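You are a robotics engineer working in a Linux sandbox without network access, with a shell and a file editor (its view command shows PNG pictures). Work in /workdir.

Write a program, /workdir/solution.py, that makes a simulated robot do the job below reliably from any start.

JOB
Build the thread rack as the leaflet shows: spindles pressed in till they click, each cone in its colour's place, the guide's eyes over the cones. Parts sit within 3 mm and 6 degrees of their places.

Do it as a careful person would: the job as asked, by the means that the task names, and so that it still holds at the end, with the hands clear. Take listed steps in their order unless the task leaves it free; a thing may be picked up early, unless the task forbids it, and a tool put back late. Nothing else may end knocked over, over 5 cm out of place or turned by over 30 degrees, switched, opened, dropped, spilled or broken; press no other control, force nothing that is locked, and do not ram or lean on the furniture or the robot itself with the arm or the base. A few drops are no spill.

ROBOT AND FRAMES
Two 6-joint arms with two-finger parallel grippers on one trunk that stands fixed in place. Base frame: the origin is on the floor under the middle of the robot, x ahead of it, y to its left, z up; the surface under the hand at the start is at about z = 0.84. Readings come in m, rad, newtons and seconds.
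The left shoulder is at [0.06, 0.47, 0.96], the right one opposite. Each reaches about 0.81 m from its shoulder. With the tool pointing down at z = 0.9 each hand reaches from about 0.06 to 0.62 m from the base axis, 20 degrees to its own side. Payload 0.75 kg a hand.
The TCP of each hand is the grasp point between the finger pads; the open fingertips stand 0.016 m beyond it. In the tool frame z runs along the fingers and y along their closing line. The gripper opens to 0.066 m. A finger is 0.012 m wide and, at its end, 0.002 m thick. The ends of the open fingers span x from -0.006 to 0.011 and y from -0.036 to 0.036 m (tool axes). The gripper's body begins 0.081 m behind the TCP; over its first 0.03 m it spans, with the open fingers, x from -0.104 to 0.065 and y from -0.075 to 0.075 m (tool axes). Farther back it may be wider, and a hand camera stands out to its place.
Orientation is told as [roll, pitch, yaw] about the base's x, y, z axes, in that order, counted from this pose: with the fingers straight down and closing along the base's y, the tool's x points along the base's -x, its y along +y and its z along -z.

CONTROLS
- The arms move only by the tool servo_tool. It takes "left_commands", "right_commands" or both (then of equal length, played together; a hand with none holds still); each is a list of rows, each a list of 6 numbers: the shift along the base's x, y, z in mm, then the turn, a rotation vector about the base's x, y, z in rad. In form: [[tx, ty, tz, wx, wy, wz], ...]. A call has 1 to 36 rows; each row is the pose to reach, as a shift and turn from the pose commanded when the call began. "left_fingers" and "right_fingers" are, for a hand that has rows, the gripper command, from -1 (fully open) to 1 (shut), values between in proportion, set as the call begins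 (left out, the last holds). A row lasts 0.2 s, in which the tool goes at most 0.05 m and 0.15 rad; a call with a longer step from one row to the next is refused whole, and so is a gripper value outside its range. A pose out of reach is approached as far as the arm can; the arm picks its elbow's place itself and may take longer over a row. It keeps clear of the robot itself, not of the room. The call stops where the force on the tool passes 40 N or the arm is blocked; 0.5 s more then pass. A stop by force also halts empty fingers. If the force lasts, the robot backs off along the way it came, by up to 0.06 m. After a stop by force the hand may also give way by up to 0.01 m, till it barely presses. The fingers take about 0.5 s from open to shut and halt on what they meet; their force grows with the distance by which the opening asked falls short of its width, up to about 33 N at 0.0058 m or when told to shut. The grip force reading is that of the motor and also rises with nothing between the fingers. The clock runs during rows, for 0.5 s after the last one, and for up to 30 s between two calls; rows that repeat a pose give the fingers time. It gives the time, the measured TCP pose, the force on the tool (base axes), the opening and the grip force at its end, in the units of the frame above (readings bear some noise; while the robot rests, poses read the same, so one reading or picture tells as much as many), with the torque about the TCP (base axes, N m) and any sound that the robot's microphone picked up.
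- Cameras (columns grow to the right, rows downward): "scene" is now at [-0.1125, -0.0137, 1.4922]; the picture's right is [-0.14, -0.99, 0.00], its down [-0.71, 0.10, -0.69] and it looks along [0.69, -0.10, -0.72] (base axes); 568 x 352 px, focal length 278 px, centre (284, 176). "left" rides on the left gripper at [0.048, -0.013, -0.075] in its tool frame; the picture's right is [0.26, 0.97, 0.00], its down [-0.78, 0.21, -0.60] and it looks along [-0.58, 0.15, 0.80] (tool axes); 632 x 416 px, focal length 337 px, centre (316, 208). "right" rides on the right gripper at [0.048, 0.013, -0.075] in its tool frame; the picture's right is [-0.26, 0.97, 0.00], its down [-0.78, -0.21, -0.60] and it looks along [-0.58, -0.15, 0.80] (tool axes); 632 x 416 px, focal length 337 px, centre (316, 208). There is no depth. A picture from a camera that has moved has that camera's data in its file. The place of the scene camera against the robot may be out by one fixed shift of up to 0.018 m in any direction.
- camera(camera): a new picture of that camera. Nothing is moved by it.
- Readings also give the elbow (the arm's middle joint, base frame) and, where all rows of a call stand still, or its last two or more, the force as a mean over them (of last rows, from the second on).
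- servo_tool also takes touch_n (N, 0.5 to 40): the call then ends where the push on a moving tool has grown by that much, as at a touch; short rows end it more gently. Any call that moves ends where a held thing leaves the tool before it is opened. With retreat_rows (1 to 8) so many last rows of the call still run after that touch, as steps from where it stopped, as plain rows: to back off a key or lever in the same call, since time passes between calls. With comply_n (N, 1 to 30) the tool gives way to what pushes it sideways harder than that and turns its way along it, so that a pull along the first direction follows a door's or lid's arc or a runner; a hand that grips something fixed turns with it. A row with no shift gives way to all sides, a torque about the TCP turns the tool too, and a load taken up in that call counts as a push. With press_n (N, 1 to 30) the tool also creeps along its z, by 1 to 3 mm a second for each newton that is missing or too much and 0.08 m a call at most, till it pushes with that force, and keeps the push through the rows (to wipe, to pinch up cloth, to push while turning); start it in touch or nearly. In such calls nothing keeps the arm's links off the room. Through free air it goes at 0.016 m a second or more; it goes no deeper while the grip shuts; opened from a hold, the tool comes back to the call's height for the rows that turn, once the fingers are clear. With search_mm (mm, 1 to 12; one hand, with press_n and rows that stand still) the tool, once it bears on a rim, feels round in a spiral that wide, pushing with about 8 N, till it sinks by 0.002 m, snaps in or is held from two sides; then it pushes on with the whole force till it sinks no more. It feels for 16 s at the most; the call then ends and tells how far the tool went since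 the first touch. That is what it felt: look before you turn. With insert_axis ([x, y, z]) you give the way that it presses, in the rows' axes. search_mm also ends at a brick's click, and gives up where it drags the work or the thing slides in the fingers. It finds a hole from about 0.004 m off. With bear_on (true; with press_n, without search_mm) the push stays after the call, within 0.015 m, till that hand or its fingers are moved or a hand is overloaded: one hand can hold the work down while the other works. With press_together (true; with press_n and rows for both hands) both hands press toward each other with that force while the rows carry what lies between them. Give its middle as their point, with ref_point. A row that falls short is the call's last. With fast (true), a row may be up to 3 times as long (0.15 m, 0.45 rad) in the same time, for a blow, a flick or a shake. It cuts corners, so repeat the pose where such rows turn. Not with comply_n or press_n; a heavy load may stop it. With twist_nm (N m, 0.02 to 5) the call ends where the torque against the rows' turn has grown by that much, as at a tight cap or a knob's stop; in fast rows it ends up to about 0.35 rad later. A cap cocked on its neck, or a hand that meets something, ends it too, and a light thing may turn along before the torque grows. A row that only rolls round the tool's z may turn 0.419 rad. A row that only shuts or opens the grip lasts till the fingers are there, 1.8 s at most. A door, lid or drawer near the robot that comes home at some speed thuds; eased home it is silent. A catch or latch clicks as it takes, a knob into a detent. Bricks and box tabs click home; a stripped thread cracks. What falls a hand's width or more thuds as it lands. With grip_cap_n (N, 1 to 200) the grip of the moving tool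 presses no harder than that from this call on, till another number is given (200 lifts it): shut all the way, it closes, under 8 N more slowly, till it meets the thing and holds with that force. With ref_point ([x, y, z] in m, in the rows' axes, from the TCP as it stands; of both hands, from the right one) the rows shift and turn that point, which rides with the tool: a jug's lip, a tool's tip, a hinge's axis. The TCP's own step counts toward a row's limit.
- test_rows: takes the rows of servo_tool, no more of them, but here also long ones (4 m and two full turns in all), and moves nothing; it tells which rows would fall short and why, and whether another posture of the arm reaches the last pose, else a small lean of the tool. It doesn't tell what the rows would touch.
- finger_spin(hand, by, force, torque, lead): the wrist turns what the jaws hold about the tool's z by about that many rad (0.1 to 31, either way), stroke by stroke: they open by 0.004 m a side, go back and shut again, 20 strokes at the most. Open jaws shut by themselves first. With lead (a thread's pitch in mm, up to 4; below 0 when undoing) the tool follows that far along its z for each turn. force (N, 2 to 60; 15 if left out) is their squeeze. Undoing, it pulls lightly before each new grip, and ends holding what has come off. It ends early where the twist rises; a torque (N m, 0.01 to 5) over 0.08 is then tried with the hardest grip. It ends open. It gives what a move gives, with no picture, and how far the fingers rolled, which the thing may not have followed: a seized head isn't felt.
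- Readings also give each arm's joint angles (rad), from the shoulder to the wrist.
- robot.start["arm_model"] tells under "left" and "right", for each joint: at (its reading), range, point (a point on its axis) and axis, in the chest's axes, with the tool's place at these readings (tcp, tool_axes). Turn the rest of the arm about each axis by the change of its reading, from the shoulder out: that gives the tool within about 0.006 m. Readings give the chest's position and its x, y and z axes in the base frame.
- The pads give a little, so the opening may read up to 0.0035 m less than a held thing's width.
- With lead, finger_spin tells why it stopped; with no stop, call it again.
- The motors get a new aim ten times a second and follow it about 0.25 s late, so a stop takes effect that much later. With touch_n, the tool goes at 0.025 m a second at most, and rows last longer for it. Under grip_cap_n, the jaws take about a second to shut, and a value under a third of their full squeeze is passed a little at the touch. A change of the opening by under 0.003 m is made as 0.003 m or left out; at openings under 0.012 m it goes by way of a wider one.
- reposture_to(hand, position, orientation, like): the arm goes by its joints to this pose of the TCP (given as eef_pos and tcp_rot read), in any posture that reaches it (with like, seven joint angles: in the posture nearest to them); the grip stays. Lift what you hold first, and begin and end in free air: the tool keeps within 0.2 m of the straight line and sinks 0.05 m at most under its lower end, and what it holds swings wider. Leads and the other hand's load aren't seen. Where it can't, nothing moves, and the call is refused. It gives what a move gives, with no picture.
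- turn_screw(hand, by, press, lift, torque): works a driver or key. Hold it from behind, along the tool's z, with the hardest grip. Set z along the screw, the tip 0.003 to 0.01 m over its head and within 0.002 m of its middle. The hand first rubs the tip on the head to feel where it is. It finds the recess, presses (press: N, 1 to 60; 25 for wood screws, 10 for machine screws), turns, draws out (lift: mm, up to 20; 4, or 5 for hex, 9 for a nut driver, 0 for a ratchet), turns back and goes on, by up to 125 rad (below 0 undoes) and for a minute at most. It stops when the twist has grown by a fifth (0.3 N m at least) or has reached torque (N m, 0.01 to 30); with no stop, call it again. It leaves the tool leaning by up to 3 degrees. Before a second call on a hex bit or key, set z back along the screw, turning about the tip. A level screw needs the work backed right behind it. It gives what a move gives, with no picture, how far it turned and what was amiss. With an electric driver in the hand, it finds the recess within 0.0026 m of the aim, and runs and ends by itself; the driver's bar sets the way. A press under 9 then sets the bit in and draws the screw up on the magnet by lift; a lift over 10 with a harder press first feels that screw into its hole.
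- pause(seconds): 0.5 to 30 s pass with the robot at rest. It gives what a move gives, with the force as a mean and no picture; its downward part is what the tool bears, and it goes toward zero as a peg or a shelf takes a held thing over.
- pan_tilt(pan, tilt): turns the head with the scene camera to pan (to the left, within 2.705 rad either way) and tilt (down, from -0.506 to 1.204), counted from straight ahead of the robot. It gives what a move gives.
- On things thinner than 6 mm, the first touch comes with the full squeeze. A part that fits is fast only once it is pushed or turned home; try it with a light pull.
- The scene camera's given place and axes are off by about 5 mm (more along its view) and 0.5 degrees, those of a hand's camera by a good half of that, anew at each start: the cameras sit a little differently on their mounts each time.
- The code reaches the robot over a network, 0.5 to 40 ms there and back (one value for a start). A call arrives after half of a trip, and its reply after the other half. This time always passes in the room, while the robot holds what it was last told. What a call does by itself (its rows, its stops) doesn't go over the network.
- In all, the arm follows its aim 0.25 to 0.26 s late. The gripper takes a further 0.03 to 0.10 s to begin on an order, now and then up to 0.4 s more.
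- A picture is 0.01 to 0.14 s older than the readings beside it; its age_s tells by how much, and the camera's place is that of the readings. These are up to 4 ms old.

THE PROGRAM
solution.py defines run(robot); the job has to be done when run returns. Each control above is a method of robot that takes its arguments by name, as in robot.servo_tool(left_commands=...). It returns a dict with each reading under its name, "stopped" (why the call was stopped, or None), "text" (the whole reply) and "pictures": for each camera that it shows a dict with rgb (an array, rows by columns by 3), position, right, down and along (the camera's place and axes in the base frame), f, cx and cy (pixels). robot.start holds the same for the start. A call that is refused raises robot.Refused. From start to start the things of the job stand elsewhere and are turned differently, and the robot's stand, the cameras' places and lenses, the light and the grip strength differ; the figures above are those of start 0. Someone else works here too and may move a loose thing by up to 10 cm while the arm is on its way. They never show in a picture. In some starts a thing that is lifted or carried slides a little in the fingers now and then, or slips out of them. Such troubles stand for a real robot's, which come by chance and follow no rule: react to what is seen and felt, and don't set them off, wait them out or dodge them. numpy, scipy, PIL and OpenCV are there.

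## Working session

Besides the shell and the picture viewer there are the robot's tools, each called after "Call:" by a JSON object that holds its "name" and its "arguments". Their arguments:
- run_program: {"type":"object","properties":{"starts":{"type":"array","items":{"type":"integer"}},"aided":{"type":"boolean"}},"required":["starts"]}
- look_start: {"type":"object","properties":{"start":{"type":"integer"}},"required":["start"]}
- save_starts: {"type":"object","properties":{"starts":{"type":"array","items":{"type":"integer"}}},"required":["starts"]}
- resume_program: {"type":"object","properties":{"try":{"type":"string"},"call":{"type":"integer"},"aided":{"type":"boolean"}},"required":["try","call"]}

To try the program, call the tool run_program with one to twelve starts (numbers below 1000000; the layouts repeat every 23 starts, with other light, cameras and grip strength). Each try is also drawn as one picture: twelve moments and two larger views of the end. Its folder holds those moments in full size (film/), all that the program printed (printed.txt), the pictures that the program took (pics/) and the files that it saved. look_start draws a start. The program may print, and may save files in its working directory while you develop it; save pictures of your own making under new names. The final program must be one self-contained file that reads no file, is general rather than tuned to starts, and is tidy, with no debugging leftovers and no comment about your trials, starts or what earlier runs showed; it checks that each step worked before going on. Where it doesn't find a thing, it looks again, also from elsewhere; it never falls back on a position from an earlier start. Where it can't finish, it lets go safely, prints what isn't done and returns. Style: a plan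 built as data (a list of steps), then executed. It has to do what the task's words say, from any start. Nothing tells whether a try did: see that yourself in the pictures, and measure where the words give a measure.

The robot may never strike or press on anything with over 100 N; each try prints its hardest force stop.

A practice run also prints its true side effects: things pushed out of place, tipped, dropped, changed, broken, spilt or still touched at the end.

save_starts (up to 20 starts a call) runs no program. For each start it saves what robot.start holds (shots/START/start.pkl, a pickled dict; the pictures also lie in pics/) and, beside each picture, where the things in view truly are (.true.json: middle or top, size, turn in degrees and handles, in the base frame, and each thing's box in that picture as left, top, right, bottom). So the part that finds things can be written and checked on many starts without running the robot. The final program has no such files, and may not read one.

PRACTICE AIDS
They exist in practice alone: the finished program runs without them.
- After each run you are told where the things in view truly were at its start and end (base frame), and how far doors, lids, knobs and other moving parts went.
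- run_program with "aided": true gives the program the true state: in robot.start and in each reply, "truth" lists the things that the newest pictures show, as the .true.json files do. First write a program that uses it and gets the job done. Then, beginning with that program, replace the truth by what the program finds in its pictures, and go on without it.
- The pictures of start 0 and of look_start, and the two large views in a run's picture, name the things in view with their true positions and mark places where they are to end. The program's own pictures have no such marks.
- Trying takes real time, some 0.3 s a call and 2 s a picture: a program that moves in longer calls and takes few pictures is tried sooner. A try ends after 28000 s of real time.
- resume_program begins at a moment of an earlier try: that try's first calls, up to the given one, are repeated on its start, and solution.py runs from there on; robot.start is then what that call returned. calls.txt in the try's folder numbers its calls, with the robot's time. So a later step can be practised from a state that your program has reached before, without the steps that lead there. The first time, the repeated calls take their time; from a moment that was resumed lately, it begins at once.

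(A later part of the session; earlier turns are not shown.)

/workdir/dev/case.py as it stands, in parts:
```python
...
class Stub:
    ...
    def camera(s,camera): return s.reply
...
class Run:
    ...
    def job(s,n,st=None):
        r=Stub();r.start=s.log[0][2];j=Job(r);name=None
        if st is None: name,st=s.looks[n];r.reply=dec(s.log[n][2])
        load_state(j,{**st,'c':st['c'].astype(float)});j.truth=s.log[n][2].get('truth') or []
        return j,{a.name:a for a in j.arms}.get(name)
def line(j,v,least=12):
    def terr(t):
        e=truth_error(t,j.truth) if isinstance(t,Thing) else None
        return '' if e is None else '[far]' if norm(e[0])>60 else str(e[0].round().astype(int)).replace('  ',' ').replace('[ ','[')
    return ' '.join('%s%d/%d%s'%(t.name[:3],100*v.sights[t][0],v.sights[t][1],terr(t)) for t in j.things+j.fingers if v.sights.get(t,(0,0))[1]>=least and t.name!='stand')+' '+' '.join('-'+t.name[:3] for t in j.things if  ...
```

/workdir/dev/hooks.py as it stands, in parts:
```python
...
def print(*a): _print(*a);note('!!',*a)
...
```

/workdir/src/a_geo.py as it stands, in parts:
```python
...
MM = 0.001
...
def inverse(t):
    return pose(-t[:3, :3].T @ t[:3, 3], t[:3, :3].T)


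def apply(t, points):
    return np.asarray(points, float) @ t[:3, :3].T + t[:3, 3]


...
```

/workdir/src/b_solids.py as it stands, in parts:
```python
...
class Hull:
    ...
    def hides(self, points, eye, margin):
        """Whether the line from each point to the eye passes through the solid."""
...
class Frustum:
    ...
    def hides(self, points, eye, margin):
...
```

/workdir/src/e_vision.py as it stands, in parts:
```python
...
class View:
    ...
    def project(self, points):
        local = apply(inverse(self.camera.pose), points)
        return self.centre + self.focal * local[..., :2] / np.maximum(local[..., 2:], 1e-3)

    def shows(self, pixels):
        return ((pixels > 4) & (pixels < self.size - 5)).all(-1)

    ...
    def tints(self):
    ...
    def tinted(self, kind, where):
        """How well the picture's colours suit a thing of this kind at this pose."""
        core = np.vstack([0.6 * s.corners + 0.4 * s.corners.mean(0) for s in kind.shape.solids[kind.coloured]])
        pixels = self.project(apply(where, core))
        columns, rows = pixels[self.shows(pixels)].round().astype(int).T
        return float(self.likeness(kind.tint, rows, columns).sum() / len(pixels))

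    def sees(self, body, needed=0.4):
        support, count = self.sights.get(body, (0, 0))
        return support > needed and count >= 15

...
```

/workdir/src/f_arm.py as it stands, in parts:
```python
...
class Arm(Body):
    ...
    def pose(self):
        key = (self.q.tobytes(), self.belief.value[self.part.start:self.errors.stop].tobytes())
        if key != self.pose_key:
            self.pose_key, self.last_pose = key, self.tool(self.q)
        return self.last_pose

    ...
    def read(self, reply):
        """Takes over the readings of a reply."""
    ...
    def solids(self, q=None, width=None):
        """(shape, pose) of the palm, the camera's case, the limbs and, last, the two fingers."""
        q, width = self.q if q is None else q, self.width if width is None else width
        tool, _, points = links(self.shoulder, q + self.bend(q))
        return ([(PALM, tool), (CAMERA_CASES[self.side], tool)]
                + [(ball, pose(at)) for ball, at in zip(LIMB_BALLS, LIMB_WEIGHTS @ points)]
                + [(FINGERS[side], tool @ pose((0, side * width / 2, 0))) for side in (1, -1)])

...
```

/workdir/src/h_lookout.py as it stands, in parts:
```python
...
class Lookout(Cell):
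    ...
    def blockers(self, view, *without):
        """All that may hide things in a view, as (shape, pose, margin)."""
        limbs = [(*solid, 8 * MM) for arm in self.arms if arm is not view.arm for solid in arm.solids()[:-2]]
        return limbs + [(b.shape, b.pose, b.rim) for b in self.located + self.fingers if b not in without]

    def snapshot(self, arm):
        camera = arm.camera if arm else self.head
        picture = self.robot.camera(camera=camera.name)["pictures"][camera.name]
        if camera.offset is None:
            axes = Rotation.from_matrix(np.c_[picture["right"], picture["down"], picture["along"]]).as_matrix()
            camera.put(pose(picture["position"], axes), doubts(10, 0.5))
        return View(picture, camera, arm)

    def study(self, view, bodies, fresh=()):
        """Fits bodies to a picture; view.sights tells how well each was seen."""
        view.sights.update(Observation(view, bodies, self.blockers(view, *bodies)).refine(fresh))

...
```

```bash
cd /workdir && cat src/k_handler.py; cat dev/hooks.py dev/v8.py dev/case.py dev/x8.py dev/x5.py dev/state.py dev/dbg.py
```

```text
# ---------------------------------------------------------------------------
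# Picking things up and putting them in place
# ---------------------------------------------------------------------------
GRIPPED_DOUBT = doubts((2, 0.5, 2), (1.5, 3, 1.5))
CREEP_DOUBT = doubts((0.4, 0.1, 0.4), (0.2, 0.6, 0.2))
KNOCKED_DOUBT = doubts((1, 0.2, 1), (0.6, 2, 0.6))
NUDGED_DOUBT = doubts((1.5, 1.5, 0.2), (0.3, 0.3, 1))
SEATED_DOUBT = doubts((0.7, 0.7, 4), (1, 1, 1))
CLICKED_DOUBT = doubts(0.2, 0.3)
FEELING_ROUND = [np.zeros(3)] + [rot(Z, 2.4 * i)[:, X] * 0.55 * math.sqrt(i) for i in range(1, 10)]


class Handler(Planner):
    def grasp(self, thing, leg):
        """Closes the fingers on a thing, after two looks at it. Tells whether it was still where it had been."""
        arm, grip, planned, middle = leg.arm, leg.hold.grip, thing.pose, thing.middle
        hold, opening = inverse(planned) @ leg.source.best(leg.index)[1], grip.opening * MM
        ends = arm.reachable([backed(planned @ hold, STANDOFF), planned @ hold])
        self.failures[arm].append(ends[1])
        self.make_way(arm, ends, opening)
        self.travel(arm, ends[0], opening)
        arm.way_out = backed(planned @ hold, STANDOFF)
        if thing.parent is None:
            thing.loosen(NUDGED_DOUBT, pose(middle))
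        for distance in (18 * MM, None):
            self.look(arm)
            swung = norm(gap(planned, thing.pose)[3:]) > 15 * DEG
            if not thing.known or norm(thing.middle - middle) > 12 * MM or swung:
                self.failures[arm].pop()
                self.back_out(arm)
                return False
            if distance:
                arm.slide(backed(thing.pose @ hold, distance))
        goal = lifted(thing.pose @ hold, -grip.dip * MM)
        if not arm.glide(goal, 6 * MM):
            raise Trouble(f"the fingers did not get round the {thing.name}")
        arm.settle(goal, np.array([2, 2, 1.3]) * MM)
        arm.grip = grip
        arm.set_fingers(0)
        if not -6 < arm.width / MM - grip.width < 3:
            thing.missing = thing.parent not in self.arms
            raise Trouble(f"the fingers did not close on the {thing.name}")
        miss = gap(np.eye(4), inverse(arm.pose) @ thing.pose @ hold) * [1, 0, 1, 0, 1, 0]
        thing.put(arm.pose @ small_move(miss) @ inverse(hold), GRIPPED_DOUBT, arm, arm.pose)
        arm.held, thing.mounted, thing.lost_at = thing, False, None
        self.failures[arm].pop()
        return True

    def pick(self, thing, leg):
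        """Grips a thing and takes it up."""
        arm, host, stood = leg.arm, thing.parent, thing.pose
        if self.grasp(thing, leg):
            gripped = arm.tool(arm.planned)
            arm.way_out = lifted(gripped, leg.source.rise)
            if not arm.glide(lifted(arm.way_out, -HOVER), 10 * MM):
                arm.glide(gripped, 5 * MM)
                self.let_go(arm, stood, SEATED_DOUBT, host)
                thing.may_move = host is not self.base
                raise Trouble(f"the {thing.name} is fast")
            self.back_out(arm)
            self.check(arm, arm)

    def back_out(self, arm):
        """Returns from close work to free air."""
        goal, arm.way_out = arm.way_out, None
        if goal is not None:
            arm.slide(goal)

    def let_go(self, arm, where, deviations, parent=None, about=None):
        """Opens the fingers on a thing that stays at this pose, and draws them away."""
        thing, arm.held = arm.held, None
        thing.put(where, deviations, parent, about)
        self.open_and_leave(arm)

    def open_and_leave(self, arm):
        arm.way_out = backed(arm.tool(arm.planned), STANDOFF)
        arm.set_fingers(arm.grip.opening * MM)
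        self.back_out(arm)

    def watch(self, arm, points, poses):
        """Brings the other hand's camera to where it sees these points while the arm works at these poses.
        Returns that hand, or None, which leaves the watching to the head."""
        observer = arm.partner
        busy = [solid for q in arm.angles_for(poses) for solid in arm.solids(q, WIDEST)]
        q = self.vantage(observer, points, (0.17, 0.21, 0.26, 0.32, 0.4), 62 * DEG, self.obstacles() + busy)
        path = None if q is None else self.route(observer, q, WIDEST)
        if path is None:
            return None
        observer.follow(path, WIDEST)
        return observer

    def check(self, arm, *eyes):
        """Looks at the thing in a hand."""
        thing = arm.held
        if not arm.gripping:
            raise Trouble(f"the {thing.name} has slipped out of the fingers")
        thing.loosen(CREEP_DOUBT, arm.pose)
        for eye in eyes:
            view = self.look(eye)
            if eye and view.misses(thing, 0.65):
                self.refit_held(view, arm)

    def carrying(self, arm, where):
        """The tool's pose that brings the thing in the hand to this pose."""
        return where @ inverse(arm.held.pose) @ arm.pose

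    def carry(self, arm, where, *later):
        """Takes the thing in a hand to a pose, with the other arm clear of it and of the later poses of the tool."""
        self.make_way(arm, arm.angles_for([self.carrying(arm, where), *later]), WIDEST)
        self.travel(arm, arm.reachable(self.carrying(arm, where)))

    def set_down(self, arm, where):
        self.carry(arm, lifted(where, HOVER), self.carrying(arm, where))
        self.check(arm, arm)
        arm.way_out = self.carrying(arm, lifted(where, HOVER))
        arm.glide(self.carrying(arm, lifted(where, -1 * MM)), 5 * MM)
        middle = arm.held.middle
        self.let_go(arm, *self.resting(arm.held.shape, where[:3, :3], middle), about=pose(middle))
        self.look(arm)

    def hand_over(self, giver, where, seat):
        """Holds a thing out at this pose, where the other hand takes it."""
        thing = giver.held
        self.carry(giver, where)
        self.check(giver, giver)
        leg = self.takeover(thing, giver, giver.q, thing.pose, self.targets(thing, seat))
        if leg.cost == np.inf:
            self.failures[giver].append(giver.q)
            raise Trouble(f"the {thing.name} cannot be handed over")
        if self.grasp(thing, leg):
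            giver.held = leg.arm.way_out = None
            self.open_and_leave(giver)
            self.check(leg.arm, leg.arm)

    def fetch(self, things, seat):
        """Gets one of these things into a hand that can mount it. Returns the arm, and the seat turned to suit it."""
        for _ in range(10):
            held = [thing for thing in things if thing.parent in self.arms]
            for needed in ([seat.host], things):
                if not any(thing.known for thing in needed):
                    self.search(needed)
                if not any(thing.known for thing in needed):
                    raise Trouble(f"the {needed[0].name} is nowhere to be seen")
            legs, thing = min(((self.plan_legs(thing, seat), thing) for thing in held or things if thing.known),
                              key=lambda way: cost_of(way[0]))
            leg = legs[0]
            if cost_of(legs) == np.inf:
                self.clear_the_way(thing, seat)
            elif not held:
                self.pick(thing, leg)
            elif len(legs) == 1:
                return leg.arm, dataclasses.replace(seat, offset=inverse(seat.host.pose) @ leg.end)
            elif leg.target.rise:
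                self.set_down(leg.arm, leg.end)
            else:
                self.hand_over(leg.arm, leg.end, seat)
        raise Trouble(f"the {things[0].name} could not be fetched")

    def clear_the_way(self, thing, seat):
        """Moves a loose part aside that keeps the hands from a thing."""
        near = sorted((other for other in self.located if other.kind.grips and not other.mounted and other is not thing),
                      key=lambda other: norm(other.middle - thing.middle) - other.shape.height)
        for other in near[:3]:
            if thing.parent not in self.arms and cost_of(self.plan_legs(thing, seat, other)) < np.inf:
                return self.put_aside(other, thing.middle)
        raise Trouble(f"no hand can take the {thing.name} to its place")

    def put_aside(self, thing, shunned=None):
        """Sets a thing down in a free spot, from where it can be taken again."""
        for _ in range(3):
            sources, legs = self.sources(thing), []
            for spot in self.free_spots(thing, shunned):
                legs.append(self.leg_to(thing, sources, spot, HOVER, (False, True)))
                if sum(leg.cost < np.inf for leg in legs) == 4:
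                    break
            if not legs or cheapest(legs).cost == np.inf:
                break
            leg = cheapest(legs)
            if leg.arm.held is thing:
                return self.set_down(leg.arm, leg.end)
            self.pick(thing, leg)
        raise Trouble(f"the {thing.name} cannot be put aside")

    def enter(self, arm, seat):
        """Lines the thing in a hand up over its seat and lets it in a little way. Returns the watching arm."""
        def tool(height, aside=0):
            return self.carrying(arm, moved(seat.pose, UP * (seat.depth + height) + aside))

        def confirm():
            change = gap(poses[0], tool(HOVER))
            if not seat.host.known or norm(change[:3]) > 15 * MM or norm(change[3:]) > 9 * DEG:
                raise Trouble(f"the {thing.name} or its place has moved")

        thing, poses = arm.held, [tool(HOVER), tool(-seat.depth), backed(tool(-seat.depth), STANDOFF)]
        self.carry(arm, lifted(seat.pose, seat.depth + HOVER), *poses)
        mouth, entry = lifted(seat.pose, seat.depth)[:3, 3], min(14 * MM, 0.55 * seat.depth)
        observer = self.watch(arm, mouth + np.outer([2, 10, 20, 35], UP) * MM, poses)
        self.check(arm, arm, observer)
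        for aside in np.array(FEELING_ROUND) * seat.play:
            confirm()
            arm.way_out = tool(HOVER)
            arm.glide(tool(8 * MM, aside), 4.5 * MM)
            self.check(arm, observer)
            confirm()
            arm.glide(tool(2.5 * MM, aside), 2.5 * MM)
            arm.settle(tool(2.5 * MM, aside), np.array([0.7 * seat.play, 0.7 * seat.play, 5 * MM]))
            arm.heard = ""
            if arm.glide(tool(-entry, aside), 2.7 * MM):
                thing.loosen(KNOCKED_DOUBT, arm.pose)
                self.check(arm, arm, observer)
                foot = apply(inverse(seat.pose), thing.pose[:3, 3])
                if foot[Z] < seat.depth - 0.5 * entry and norm(foot[:2]) < 2 * seat.play + 1.5 * MM:
                    return observer
            arm.glide(tool(14 * MM), 6 * MM)
            thing.loosen(KNOCKED_DOUBT, arm.pose)
            self.check(arm, arm)
        raise Trouble(f"the {thing.name} does not go in")

    def press(self, arm, seat):
        """Pushes the thing in a hand down, harder and harder, till it snaps in or slides in the fingers."""
        tool = self.carrying(arm, seat.pose)
        for force in seat.forces:
            if arm.clicked or arm.pose[Z, 3] < tool[Z, 3] - 4 * MM:
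                break
            arm.push(tool, seat.pose[:3, 3], force)
        if seat.forces:
            arm.push(tool, seat.pose[:3, 3], 4)

    def mount(self, things, seat):
        """Fetches one of these things and puts it in its seat. Returns the thing."""
        arm, turned_seat = self.fetch(things, seat)
        thing, observer = arm.held, self.enter(arm, turned_seat)
        arm.glide(self.carrying(arm, lifted(turned_seat.pose, 1 * MM)), 7 * MM)
        self.press(arm, turned_seat)
        thing.depth, thing.mounted, thing.may_move = seat.depth, True, not (seat.clicks and arm.clicked)
        self.let_go(arm, seat.pose, SEATED_DOUBT if thing.may_move else CLICKED_DOUBT, seat.host)
        self.base.loosen(NUDGED_DOUBT / 2)
        views = [self.look(observer), self.look(arm)]
        thing.mounted, thing.missing = False, thing.may_move and not any(view.sees(thing) for view in views)
        if not self.is_seated(thing, seat):
            raise Trouble(f"the {thing.name} has not gone home")
        return thing

    @staticmethod
    def is_seated(thing, seat):
        if thing.missing or thing.offset is None or isinstance(thing.parent, Arm) or (seat.clicks and thing.may_move):
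            return False
        return norm(thing.pose[:3, 3] - seat.pose[:3, 3]) < 3 * MM and lean(inverse(seat.pose) @ thing.pose) < 5 * DEG

    def recover(self, seats):
        """Gets the hands into free air after a mishap, and notes what they have lost."""
        for arm in self.arms:
            if arm.held and not arm.gripping:
                self.note_fall(arm, seats)
            if arm.way_out is not None and not arm.held and arm.grip and arm.width < (arm.grip.opening - 3) * MM:
                arm.set_fingers(arm.grip.opening * MM)
            self.back_out(arm)
            arm.reset_aim()

    def note_fall(self, arm, seats):
        """Takes a thing that has left a hand to be straight below, perhaps in one of these seats, till it is seen."""
        thing, arm.held = arm.held, None
        seat = min(seats, key=lambda seat: norm((thing.pose[:3, 3] - seat.pose[:3, 3])[:2]))
        if norm((thing.pose[:3, 3] - seat.pose[:3, 3])[:2]) < 6 * MM:
            thing.put(seat.pose, SEATED_DOUBT, seat.host)
            thing.depth = seat.depth
        else:
            thing.put(*self.resting(thing.shape, rot(Z, heading(thing.pose[:3, X])), thing.middle))
        thing.missing, thing.lost_at = True, thing.middle
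        self.robot.pause(seconds=2)

# ---- dev hooks ----
import pickle,time,traceback,os,base64,zlib
np.set_printoptions(precision=1,suppress=True,linewidth=220)
DETAIL=[];SAVE=True;OUT='.'
def note(*a): DETAIL.append(' '.join(map(str,a)))
class Log:
    def __init__(s,robot):
        s.truth={};s.robot=robot;s.start=robot.start;s.Refused=robot.Refused;s.log=[];s.add('start',{},robot.start)
    def add(s,n,k,r):
        if 'left_eef_pos' in r: s.last=r
        if r.get('truth'): s.truth={'now':r['truth']}
        r=dict(r)
        if SAVE: r['pictures']={c:{**p,'rgb':cv2.imencode('.png',p['rgb'])[1]} for c,p in (r.get('pictures') or {}).items()}
        s.log.append((n,k,r))
    def __getattr__(s,n):
        def f(**k):
            r=getattr(s.robot,n)(**k);s.add(n,k,r)
            extra=[l for l in r['text'].split('\n') if l and (not l.startswith(('left','right','chest','head','t:','truth','force stops so far','Force stops so far')) or 'of reach' in l)] if n!='camera' else []
            extra=[l for l in extra if not l.startswith('Played') or len(l)>60]
            extra=[l for l in extra if not l.startswith('stops so far')]
            if extra and n not in('reposture_to','pan_tilt'): note('   #%d'%(len(s.log)-1),n,{a:b for a,b in k.items() if 'commands' not in a},' | '.join(extra)[:400])
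            return r
        return f
def terr(job,t):
    e=truth_error(t,getattr(job.robot,'truth',{}).get('now',[]))
    return '' if e is None or norm(e[0])>60 else str(e[0].round().astype(int)).replace('  ',' ').replace('[ ','[')
_look=Lookout.look;LOOKS={}
def look(self,arm=None,*a,**k):
    t0=time.time();st=dump_state(self);st['c']=st['c'].astype(np.float32);LOOKS[len(self.robot.log)]=(arm and arm.name,st)
    v=_look(self,arm,*a,**k);n=len(self.robot.log)-1
    note('#%d look %s %.1fs'%(n,arm.name if arm else 'head',time.time()-t0),' '.join('%s%d/%d%s'%(t.name[:3],100*v.sights[t][0],v.sights[t][1],terr(self,t) if ERRS else '') for t in self.things+self.fingers if v.sights.get(t,(0,0))[1]>=12 and t.name!='stand'),
         'LOST:' if any(not t.known for t in self.things) else '',*[t.name for t in self.things if not t.known])
    cv2.imwrite(OUT+'/o%04d.jpg'%n,overlay(self,v),[1,88])
    return v
Lookout.look=look
ERRS=True
STATES={}
def mark(job,label):
    n=len(job.robot.log)-1;STATES[n]=(label,dump_state(job));note('== call',n,'t=%.0f'%job.robot.last['t'],label)
def dev_run(robot,body):
    L=Log(robot);t0=time.time()
    try: body(L)
    except Exception: print(traceback.format_exc()[-1500:])
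    finally:
        print('calls',len(L.log),'pics',sum(n=='camera' for n,_,_ in L.log),'t',L.last['t'],'real %.0f'%(time.time()-t0))
        open(OUT+'/detail.txt','w').write('\n'.join(DETAIL)+'\n')
        if SAVE: pickle.dump(L.log,open('log.pkl','wb'));pickle.dump(STATES,open('states.pkl','wb'));pickle.dump(LOOKS,open('looks.pkl','wb'))
_step=Arm.step
def step(self,goal):
    m=_step(self,goal);note('      step %s z %.1f miss'%(self.name[0],goal[2,3]*1000),m*1000,'F',self.force,'w %.1f'%(self.width*1000));return m
Arm.step=step
def rel(job,t,seat):
    g=gap(seat,t.pose);return 'rel %s tilt %s sd %s'%(g[:3]*1000,swing(seat[:3,2],t.pose[:3,2])/DEG,np.sqrt(np.diag(t.doubt(t.pose[:3,3],job.base)))*1000)
def truths(job,name):
    return [(x['centre'],x['tilt'],x['foot_top_z']) for x in job.robot.truth.get('now',[]) if x['name']==name]

def show(l):
    h=l.hold
    return '%s%d/%d(%.1f)'%(l.arm.name[0].upper(),math.acos(-h.pose[2,2])/DEG+.5,h.grip.spot[2],l.cost)+('*' if h.pose[2,0]<-.01 else '')
def spy(cls,name,text=lambda self,r,*a:'',marked=False):
    f=getattr(cls,name)
    def g(self,*a,**k):
        t0=time.time();r=f(self,*a,**k);note('  >',name,'#%d'%(len(self.robot.log)-1),'%.1fs'%(time.time()-t0),text(self,r,*a))
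        if marked: mark(self,name)
        return r
    setattr(cls,name,g)
spy(Planner,'plan_legs',lambda s,r,t,*a:t.name+' '+'+'.join(map(show,r)))
spy(Handler,'grasp',lambda s,r,t,l:'%s %s w %.1f F %.0f'%(r,t.name,l.arm.width*1000,l.arm.squeeze))
spy(Handler,'watch',lambda s,r,*a:str(r and r.name))
spy(Handler,'enter',lambda s,r,a,seat:rel(s,a.held,seat.pose))
for _n in('set_down','hand_over','clear_the_way','recover'): spy(Handler,_n)
spy(Lookout,'search');spy(Lookout,'refit_held',lambda s,r,v,a:'%.2f'%v.sights[a.held][0])
spy(Arm,'push',lambda s,r,t,p,F:'%s %s F %s %s'%(F,gap(t,s.pose)[:3]*1000,s.force,s.heard))
_print=print
def print(*a): _print(*a);note('!!',*a)
_carry_out=Job.carry_out
def carry_out(self,step):
    if step in self.done: return
    _carry_out(self,step);mark(self,'%s %s %s'%(step.part,step.place,gap(self.seat(step).pose,self.done[step].pose)[:3]*1000))
Job.carry_out=carry_out
_survey=Job.survey
def survey(self):
    if RESUME: return load_state(self,RESUME[1])
    _survey(self);mark(self,'surveyed')
Job.survey=survey
real_run=run
exec(open('/workdir/dev/case.py').read())
# finder regression on survey pictures
for name in sys.argv[1:]:
    R=Run(name);end=min(R.marks);res=[];t0=time.time();tot=0
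    for n in [n for n in sorted(R.looks) if n<=end][:6]+[end+1]:
        j,arm=R.job(n);v=j.snapshot(arm);j.study(v,j.placed+(j.fingers if arm else []))
        b=[x for x in j.truth if 'board' in x['name']]
        if not b: continue
        sh=(j.board.pose[:3,3]-b[0]['centre'])*[1,1,0]
        vis={t:len(v.trace(t.shape,t.pose,j.blockers(v,t)).points) for t in j.located if t.kind.stances and v.sees(t,.7) and v.shows(v.project(t.middle))}
        old={t:t.middle for t in vis if vis[t]>.7*len(v.trace(t.shape,t.pose,[]).points) and t is not j.base}
        lost=[t for t in j.things if t.kind.stances and t is not j.base]
        for t in lost: t.offset=None;t.lost_at=None
        v.sights={};j.seek(v);c=v.camera.name[0]
        for t in lost:
            if t.known:
                tr=[x for x in j.truth if x['name']==TRUE_NAMES[t.name.split()[-1]]];x=min(tr,key=lambda x:norm(t.middle-sh-x['centre'])) if tr else None
                if x is None or norm(t.middle-sh-x['centre'])>.012: res.append('%s%d FALSE %s%.2f%s'%(c,n,t.name[:3],v.sights[t][0],(t.middle*1000).round().astype(int)))
                elif abs(lean(t.pose)/DEG-x['tilt'])>10: res.append('%s%d tilt %s %.0f/%.0f'%(c,n,t.name[:3],lean(t.pose)/DEG,x['tilt']))
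                else: tot+=1
        for o,m in old.items():
            if not any(t.known and t.kind is o.kind and norm(t.middle-m)<.015 for t in lost): res.append('%s%d miss %s'%(c,n,o.name[:3]))
        if c=='s': res+=['s-'+t.name[:3] for t in lost if not t.known]
    print(name[-2:],'%.0fs ok %d |'%(time.time()-t0,tot),' | '.join(res),flush=True)
exec(open('/workdir/dev/lib.py').read());exec(open('/workdir/dev/state.py').read())
class Stub:
    class Refused(Exception): pass
    def camera(s,camera): return s.reply
def dec(r):
    r=dict(r);r['pictures']={c:{**p,'rgb':cv2.imdecode(p['rgb'],1)} for c,p in r['pictures'].items()};return r
class Run:
    def __init__(s,name):
        s.d=glob.glob('/workdir/runs/'+name)[0];s.name=s.d.split('/')[-1]
        s.log=pickle.load(open(s.d+'/log.pkl','rb'));s.looks=pickle.load(open(s.d+'/looks.pkl','rb')) if os.path.exists(s.d+'/looks.pkl') else {}
        s.marks=pickle.load(open(s.d+'/states.pkl','rb'))
    def job(s,n,st=None):
        r=Stub();r.start=s.log[0][2];j=Job(r);name=None
        if st is None: name,st=s.looks[n];r.reply=dec(s.log[n][2])
        load_state(j,{**st,'c':st['c'].astype(float)});j.truth=s.log[n][2].get('truth') or []
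        return j,{a.name:a for a in j.arms}.get(name)
def line(j,v,least=12):
    def terr(t):
        e=truth_error(t,j.truth) if isinstance(t,Thing) else None
        return '' if e is None else '[far]' if norm(e[0])>60 else str(e[0].round().astype(int)).replace('  ',' ').replace('[ ','[')
    return ' '.join('%s%d/%d%s'%(t.name[:3],100*v.sights[t][0],v.sights[t][1],terr(t)) for t in j.things+j.fingers if v.sights.get(t,(0,0))[1]>=least and t.name!='stand')+' '+' '.join('-'+t.name[:3] for t in j.things if not t.known)
def body(robot):
    j=Job(robot);load_state(j,RESUME[1])
    def drop(t,spot,lean_=(0,.15,0)):
        try:
            where=pose(apply(j.board.pose,np.array(spot)*MM),turn(lean_))
            leg=j.leg_to(t,j.sources(t),where,0,(False,True))
            if leg.cost==np.inf: return print(t.name,'no leg')
            j.pick(t,leg);arm=leg.arm
            j.carry(arm,j.leg_to(t,j.sources(t),where,0,(False,True)).end)
            arm.set_fingers(WIDEST);robot.pause(seconds=2);j.note_fall(arm,[j.seat(PLAN[0])]);j.park(arm);j.park(arm.partner)
            print(t.name,t.middle*1000)
        except Trouble as e: print(t.name,e);j.recover([j.seat(PLAN[0])])
    drop(j.spindles[0],(-100,130,40),(.1,.1,0))
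    drop(j.spindles[1],(-90,430,50))
    drop(j.spindles[2],(60,50,50),(.12,0,0))
    drop(j.mast,(-100,230,50),(-.1,.05,0))
    drop(min(j.holders,key=lambda t:t.middle[0]-9*(t.middle[0]<.33)*-1),(0,-170,90),(.2,0,0))
    drop(min((t for t in j.pads if t.known),key=lambda t:t.middle[0]),(30,60,110),(.1,0,0))
    mark(j,'dropped')
    j.look()
    for x,y in SWEEP:
        spot=apply(j.board.pose,np.array([x,y,20])*MM)
        for arm in sorted(j.arms,key=lambda a:norm(spot-a.shoulder)):
            if j.inspect(arm,spot,.3): break
body=real_run
def dump_state(job):
    bodies=[job.head]+job.things+job.fingers+[a.camera for a in job.arms];allb=bodies+job.arms
    ix=lambda b:None if b is None else allb.index(b)
    return dict(v=job.belief.value.copy(),c=job.belief.cov.copy(),b=[(b.offset,ix(b.parent),(b.missing,getattr(b,'depth',0),getattr(b,'mounted',0),b.may_move,getattr(b,'lost_at',None))) for b in bodies],
      a=[(a.q,a.aim,a.planned,ix(a.held),a.width) for a in job.arms],g=[a.held.kind.grips.index(a.grip) if a.held else None for a in job.arms],m=[(k.part,k.place,ix(t)) for k,t in job.done.items()],f=[p for _,p in job.furniture])
def load_state(job,s):
    bodies=[job.head]+job.things+job.fingers+[a.camera for a in job.arms];allb=bodies+job.arms
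    ob=lambda i:None if i is None else allb[i]
    job.belief.value,job.belief.cov=s['v'].copy(),s['c'].copy()
    for b,(o,p,c) in zip(bodies,s['b']): b.offset,b.parent=o,ob(p);b.missing,b.depth,b.mounted=c[:3];b.may_move=c[3] if len(c)>3 else b.may_move;b.lost_at=c[4] if len(c)>4 else None
    for a,(q,aim,e,h,w) in zip(job.arms,s['a']): a.q,a.aim,a.planned,a.held,a.width=q,aim,e,ob(h),w
    job.done={Step(a,b):ob(i) for a,b,i in s.get('m',[])}
    for a,g in zip(job.arms,s.get('g',[])): a.grip=None if g is None else a.held.kind.grips[g]
    for a in job.arms:
        if a.held and a.grip and a.held.kind.soft: a.held.shape=Squashed(a.held.kind.shape,a.held.offset[Y,:3],(a.width+PADS_GIVE)/a.grip.width/MM)
    job.furniture[1:]=list(zip([TABLE_TOP,LEAFLET],s['f'][-2:]))
def overlay(cell,view,sc=2):
    im=cv2.resize((255*(view.rgb[...,::-1]/255)**.8).astype(np.uint8),None,fx=sc,fy=sc,interpolation=cv2.INTER_CUBIC)
    bodies=cell.placed+([f for a in cell.arms for f in a.fingers.values()] if view.arm else [])
    placed=[(b,(b.shape,b.pose,b.rim)) for b in bodies]
    for b in bodies:
        tr=view.trace(b.shape,b.pose,cell.blockers(view,b))
        if not len(tr.points): continue
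        uv=view.project(apply(b.pose,tr.points));s=view.sights.get(b,(0,0))
        c=(0,255,0) if s[0]>.3 else (0,0,255)
        for p in uv: im[int(round(p[1]*sc+(sc-1)/2)):,int(round(p[0]*sc+(sc-1)/2)):][:sc//2+1,:sc//2+1]=c
        if len(uv)>10: cv2.putText(im,'%d/%d'%(s[0]*100,s[1]),tuple((uv.min(0)*sc).astype(int)),0,.25*sc,(255,0,255),1,cv2.LINE_AA)
    return im
TRUE_NAMES={'pad':'cone pad','holder':'cone holder','cone':'cone of thread','mast':'square mast','guide':'thread guide','spindle':'spindle','base':'thread rack base'}
def truth_error(t,truth):
    c=[x for x in truth if x['name']==TRUE_NAMES.get(t.name.split()[-1])]
    if not c or t.offset is None: return None
    x=min(c,key=lambda x:norm(t.middle-x['centre']));return (t.middle-x['centre'])*1000,lean(t.pose)/DEG,x['tilt']
```

```bash
cd /workdir/dev && cat v5.py v6.py v2.py lib.py; ls ../runs | tail -15
```

```text
exec(open('/workdir/dev/case.py').read())
# tints of truly placed pads/holders in survey pictures
out={'pad':[],'holder':[]}
for d in sorted(glob.glob('/workdir/runs/030*')+glob.glob('/workdir/runs/027*')):
    R=Run(d.split('/')[-1]);end=min(R.marks)
    for n in [n for n in sorted(R.looks) if n<=end+1][:7]+[end+1]:
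        if n not in R.looks: continue
        j,arm=R.job(n);v=j.snapshot(arm);j.study(v,j.placed+(j.fingers if arm else []))
        b=[x for x in j.truth if 'board' in x['name']]
        if not b: continue
        sh=(j.board.pose[:3,3]-b[0]['centre'])*[1,1,0]
        for nm,k in (('pad',PAD_KIND),('holder',HOLDER_KIND)):
            for x in j.truth:
                if x['name']!='cone '+nm: continue
                w=pose(x['centre']+sh-k.shape.middle)
                if len(v.trace(k.shape,w,j.blockers(v,*[t for t in j.things if t.kind is k])).points)<.85*max(30,len(v.trace(k.shape,w,[]).points)) or not v.shows(v.project(apply(w,k.shape.corners))).all(): continue
                core=np.vstack([0.6*s.corners+0.4*s.corners.mean(0) for s in k.shape.solids]);c,r=v.project(apply(w,core)).round().astype(int).T
                out[nm].append((R.name[-2:],n,v.camera.name[0],np.median(v.tints[r,c],0),v.tinted(k,w),x['tilt']))
pickle.dump(out,open('/tmp/tints.pkl','wb'))
for nm,o in out.items():
    for cam in ('s','lr'):
        T=np.array([x[3] for x in o if x[2] in cam]);print(nm,cam,len(T),'\n',np.percentile(T,[0,5,50,95,100],axis=0).T,'tinted',np.percentile([x[4] for x in o if x[2] in cam],[0,5,20,50]))
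    print(*['%s#%d%s%s%.2f'%(a,b,c,d,e) for a,b,c,d,e,f in sorted(o,key=lambda x:x[4])[:10]],sep='\n')
exec(open('/workdir/dev/case.py').read())
# v6.py run ns : detection with things lost as in the state of call REF (env)
R=Run(sys.argv[1]);ns=list(map(int,sys.argv[2].split(',')));ims=[]
ref=R.job(int(os.environ['REF']))[0] if 'REF' in os.environ else None
for n in ns:
    j,arm=R.job(n)
    for k,t in enumerate(j.things):
        if ref and ref.things[k].missing: t.lost_at=ref.things[k].middle;t.offset=None
    lost=[t for t in j.things if not t.known];t0=time.time()
    v=j.look(arm);ims.append(overlay(j,v))
    def d(t):
        e=truth_error(t,j.truth);return '%s%d/%d%s t%.0f'%(t.name[:3],v.sights[t][0]*100,v.sights[t][1],'?' if e is None else (t.middle*1000).round().astype(int) if norm(e[0])>12 else 'ok%.0f'%norm(e[0]),lean(t.pose)/DEG)
    print(n,'%.0fs'%(time.time()-t0),' | '.join(d(t) for t in lost if t.known),'  LOST',*[t.name[:3] for t in lost if not t.known])
sheet(ims,'/tmp/m.png',2,.55)
exec(open('/workdir/dev/case.py').read())
# v2.py run:n,n ... or run:all  -- study only; prints looks in which the second attempt won
USED=[]
_ld=Observation.least_doubt
def ld(self,fit,jolts):
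    c=_ld(self,fit,jolts);d=np.diag(c-self.cov);USED[:]=[b.name[:3] for b in self.bodies+[self.view.arm] if b and d[b.part].sum()>0];return c
Observation.least_doubt=ld
_at=Observation.attempt
def at_(self,*a,**k):
    f=_at(self,*a,**k);FITS.append(f);return f
Observation.attempt=at_
for a in sys.argv[1:]:
    k,ns=a.split(':');R=Run('*'+k if '_' in k else '027_start'+k);T=[]
    for n in (sorted(R.looks) if ns=='all' else map(int,ns.split(','))):
        if n>=len(R.log): continue
        j,arm=R.job(n);v=j.snapshot(arm);USED[:]=[];FITS=[];t0=time.time();before=v.camera.pose
        j.study(v,j.placed+(j.fingers if arm else []));T.append(time.time()-t0)
        won=len(FITS)==3 and FITS[2].gain_over(FITS[0])>8
        if won or ns!='all':
            g=gap(before,v.camera.pose)
            print(k,n,v.camera.name[0],len(FITS),'gain %.0f'%FITS[-1].gain_over(FITS[0]),USED,'cam %.1f'%(norm(g[:3])*1e3),' '.join('%s%d>%d'%(b.name[:3],FITS[0].sights[b][0]*100,s*100) for b,(s,c) in v.sights.items() if c>=25 and abs(s-FITS[0].sights[b][0])>.06))
    print(k,'mean %.2fs'%np.mean(T))
import glob,pickle,sys,json,time,os
for _f in sorted(glob.glob('/workdir/src/*.py')): exec(compile(open(_f).read(),_f,'exec'))
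np.set_printoptions(precision=2,suppress=True,linewidth=180)
def sheet(ims,out,cols=3,sc=.5):
    ims=[cv2.resize(i,None,fx=sc,fy=sc,interpolation=cv2.INTER_AREA) for i in ims]
    h=max(i.shape[0] for i in ims); w=max(i.shape[1] for i in ims);rows=(len(ims)+cols-1)//cols
    M=np.zeros((rows*h,cols*w,3),np.uint8)
    for k,i in enumerate(ims): M[k//cols*h:k//cols*h+i.shape[0],k%cols*w:k%cols*w+i.shape[1]]=i
    cv2.imwrite(out,M)
exec(open('/workdir/dev/dbg.py').read())
027_start52
028_start29
029_start29
030_start30
030_start31
030_start35
030_start37
030_start38
030_start39
030_start40
030_start41
030_start43
030_start44
030_start45
030_start52
```

```bash
cd /workdir/dev && export OMP_NUM_THREADS=1 OPENBLAS_NUM_THREADS=1 && cat > v9.py <<'E'
exec(open('/workdir/dev/case.py').read())
R=Run(sys.argv[1]);ims=[]
for n in map(int,sys.argv[2].split(',')):
    j,arm=R.job(n);v=j.snapshot(arm);j.study(v,j.placed+(j.fingers if arm else []))
    red, green, blue = np.moveaxis(np.log(cv2.GaussianBlur(v.rgb, (0, 0), 0.8) + 8), 2, 0)
    raw=np.dstack([red - green, blue - green, (red + green + blue) / 3]);raw[...,2]-=np.percentile(raw[...,2],90)-1
    print(n,'shift',(v.tints-raw)[0,0].round(2).tolist(),line(j,v))
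    for t in j.located:
        if t.kind.tint and v.sees(t,.6):
            core = np.vstack([0.6 * s.corners + 0.4 * s.corners.mean(0) for s in t.shape.solids[t.kind.coloured]])
            px=v.project(apply(t.pose,core));c,r=px[v.shows(px)].round().astype(int).T
            if len(c): print('  ',t.name,np.median(v.tints[r,c],0).round(2).tolist(),'%.2f'%v.tinted(t.kind,t.pose))
    ims.append(v.rgb[...,::-1].astype(np.uint8))
h=max(i.shape[0] for i in ims)
cv2.imwrite('/tmp/m.png',np.hstack([np.pad(i,((0,h-i.shape[0]),(0,0),(0,0))) for i in ims]))
E
python3 v9.py 030_start38 16,20
```

```text
16 shift [0.0, 0.0, 0.0] boa92/74 bas94/25[1 1 0] red95/173[2 1 0] yel94/162[1 0 0] hol98/131[1 0 0] hol98/135[2 0 0] gui80/65[1 0 0] fin95/71 fin97/75 -blu -hol
   red cone [0.15000000596046448, -0.07999999821186066, 0.05999999865889549] 0.14
   yellow cone [0.25, -0.5199999809265137, -0.27000001072883606] 0.40
   holder [0.05999999865889549, -0.019999999552965164, 0.28999999165534973] 0.11
   holder [0.05999999865889549, -0.019999999552965164, 0.17000000178813934] 0.18
20 shift [0.0, 0.0, 0.0] boa96/32 bas95/388[2 1 0] red93/73[3 1 0] yel92/112[2 1 0] blu97/34[2 1 0] hol98/136[2 1 0] hol92/140[2 1 0] gui83/280[2 1 0] fin93/71 fin97/75 -hol
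   base [0.10999999940395355, -0.15000000596046448, 1.0299999713897705] 0.19
   red cone [0.5400000214576721, -0.09000000357627869, -0.25999999046325684] 0.21
   yellow cone [0.27000001072883606, -0.6800000071525574, -0.20000000298023224] 0.27
   blue cone [0.0, 0.1599999964237213, -0.15000000596046448] 0.00
   holder [0.07000000029802322, -0.009999999776482582, 0.23999999463558197] 0.10
   holder [0.05999999865889549, -0.019999999552965164, 0.2800000011920929] 0.14
   guide [0.05999999865889549, -0.019999999552965164, -0.03999999910593033] 0.19
```

View /tmp/m.png

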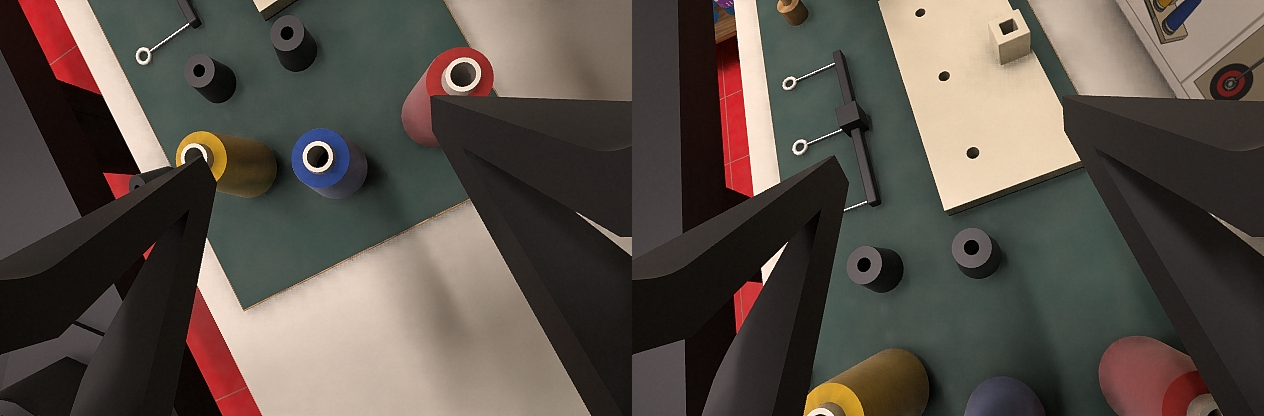

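```bash
cd /workdir/dev && export OMP_NUM_THREADS=1 OPENBLAS_NUM_THREADS=1 && ls ../shots | tr '\n' ' '; cat > v10.py <<'E'
exec(open('/workdir/dev/case.py').read())
for d in sorted(glob.glob('/workdir/runs/030*')+glob.glob('/workdir/runs/027*')):
    R=Run(d.split('/')[-1]);end=min(R.marks);out={}
    for n in [n for n in sorted(R.looks) if n<=end+1][:7]+[end+1]:
        if n not in R.looks: continue
        j,arm=R.job(n);v=j.snapshot(arm)
        red, green, blue = np.moveaxis(np.log(cv2.GaussianBlur(v.rgb, (0, 0), 0.8) + 8), 2, 0)
        raw=np.dstack([red - green, blue - green, (red + green + blue) / 3]);raw[...,2]-=np.percentile(raw[...,2],90)-1
        g=apply(j.board.pose,np.array(list(itertools.product(range(-135,136,15),range(-345,346,15),[0])))*MM);px=v.project(g);ok=v.shows(px);eye=v.camera.pose[:3,3]
        for s,w,m in j.blockers(v,j.board):
            b=inverse(w);ok&=~s.hides(apply(b,g),apply(b,eye),4*MM)
        c,r=px[ok].round().astype(int).T
        if len(c)>20: out.setdefault(v.camera.name[0],[]).append(np.median(raw[r,c],0))
    print(R.name,*['%s%s±%.2f'%(k,np.median(o,0).astype(float).round(2).tolist(),np.std(o,0)[:2].max()) for k,o in out.items()],flush=True)
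E
python3 v10.py
```

```text
0 1 10 11 12 13 14 15 16 17 18 19 2 20 21 22 3 4 5 6 7 8 9 027_start25 l[-0.27, -0.03, 0.07]±0.00 r[-0.28, 0.01, 0.1]±0.00 s[-0.28, -0.02, 0.4]±0.00
027_start28 l[-0.27, 0.01, 0.07]±0.00 r[-0.24, 0.04, 0.09]±0.00 s[-0.3, 0.01, 0.32]±0.00
027_start30 l[-0.19, -0.06, 0.06]±0.01 r[-0.21, -0.05, 0.08]±0.00 s[-0.23, -0.05, 0.38]±0.00
027_start31 l[-0.26, 0.01, 0.1]±0.01 r[-0.26, 0.02, 0.12]±0.00 s[-0.26, -0.0, 0.31]±0.00
027_start32 l[-0.24, 0.03, 0.07]±0.01 r[-0.23, -0.0, 0.11]±0.00 s[-0.23, -0.02, 0.47]±0.00
027_start34 l[-0.31, 0.01, 0.07]±0.00 r[-0.36, 0.07, 0.09]±0.00 s[-0.29, -0.01, 0.36]±0.00
027_start35 l[-0.28, 0.02, 0.07]±0.02 r[-0.3, 0.03, 0.11]±0.00 s[-0.18, -0.04, 0.34]±0.00
027_start36 l[-0.24, 0.0, 0.07]±0.00 r[-0.23, 0.01, 0.15]±0.00 s[-0.27, 0.0, 0.32]±0.00
027_start40 l[-0.27, 0.01, 0.05]±0.01 r[-0.26, 0.03, 0.16]±0.00 s[-0.31, 0.04, 0.46]±0.00
027_start42 l[-0.25, -0.03, 0.1]±0.01 r[-0.21, -0.0, 0.13]±0.01 s[-0.25, -0.01, 0.31]±0.00
027_start43 l[-0.23, -0.01, 0.04]±0.01 r[-0.27, -0.0, 0.1]±0.01 s[-0.29, 0.02, 0.19]±0.00
027_start52 l[-0.3, 0.06, 0.05]±0.01 r[-0.26, 0.06, 0.19]±0.01 s[-0.29, 0.03, 0.41]±0.00
030_start30 l[-0.18, -0.06, 0.05]±0.00 r[-0.21, -0.05, 0.08]±0.01 s[-0.23, -0.05, 0.42]±0.00
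030_start31 l[-0.26, 0.01, 0.1]±0.01 r[-0.26, 0.02, 0.12]±0.00 s[-0.26, -0.0, 0.31]±0.00
030_start35 l[-0.27, 0.02, 0.07]±0.01 r[-0.3, 0.04, 0.11]±0.00 s[-0.18, -0.04, 0.36]±0.00
030_start37 l[-0.38, 0.05, 0.06]±0.01 r[-0.27, 0.03, 0.06]±0.01 s[-0.27, 0.0, 0.26]±0.00
030_start38 l[-0.2, -0.05, 0.08]±0.00 r[-0.13, -0.08, 0.09]±0.00 s[-0.21, -0.06, 0.4]±0.00
030_start39 l[-0.27, -0.02, 0.12]±0.00 r[-0.26, -0.01, 0.17]±0.00 s[-0.27, 0.01, 0.49]±0.00
030_start40 l[-0.27, 0.01, 0.06]±0.01 r[-0.26, 0.03, 0.17]±0.00 s[-0.31, 0.04, 0.44]±0.00
030_start41 l[-0.29, 0.07, 0.07]±0.01 r[-0.28, 0.07, 0.18]±0.00 s[-0.32, 0.07, 0.39]±0.00
030_start43 l[-0.24, -0.02, 0.04]±0.01 r[-0.27, -0.0, 0.1]±0.00 s[-0.29, 0.02, 0.19]±0.00
030_start44 l[-0.23, 0.01, 0.03]±0.00 r[-0.26, 0.04, 0.1]±0.00 s[-0.24, -0.01, 0.23]±0.00
030_start45 l[-0.31, 0.04, 0.03]±0.01 r[-0.28, -0.01, 0.08]±0.00 s[-0.27, 0.01, 0.36]±0.00
030_start52 l[-0.3, 0.05, 0.05]±0.01 r[-0.26, 0.06, 0.19]±0.01 s[-0.29, 0.03, 0.41]±0.00
```

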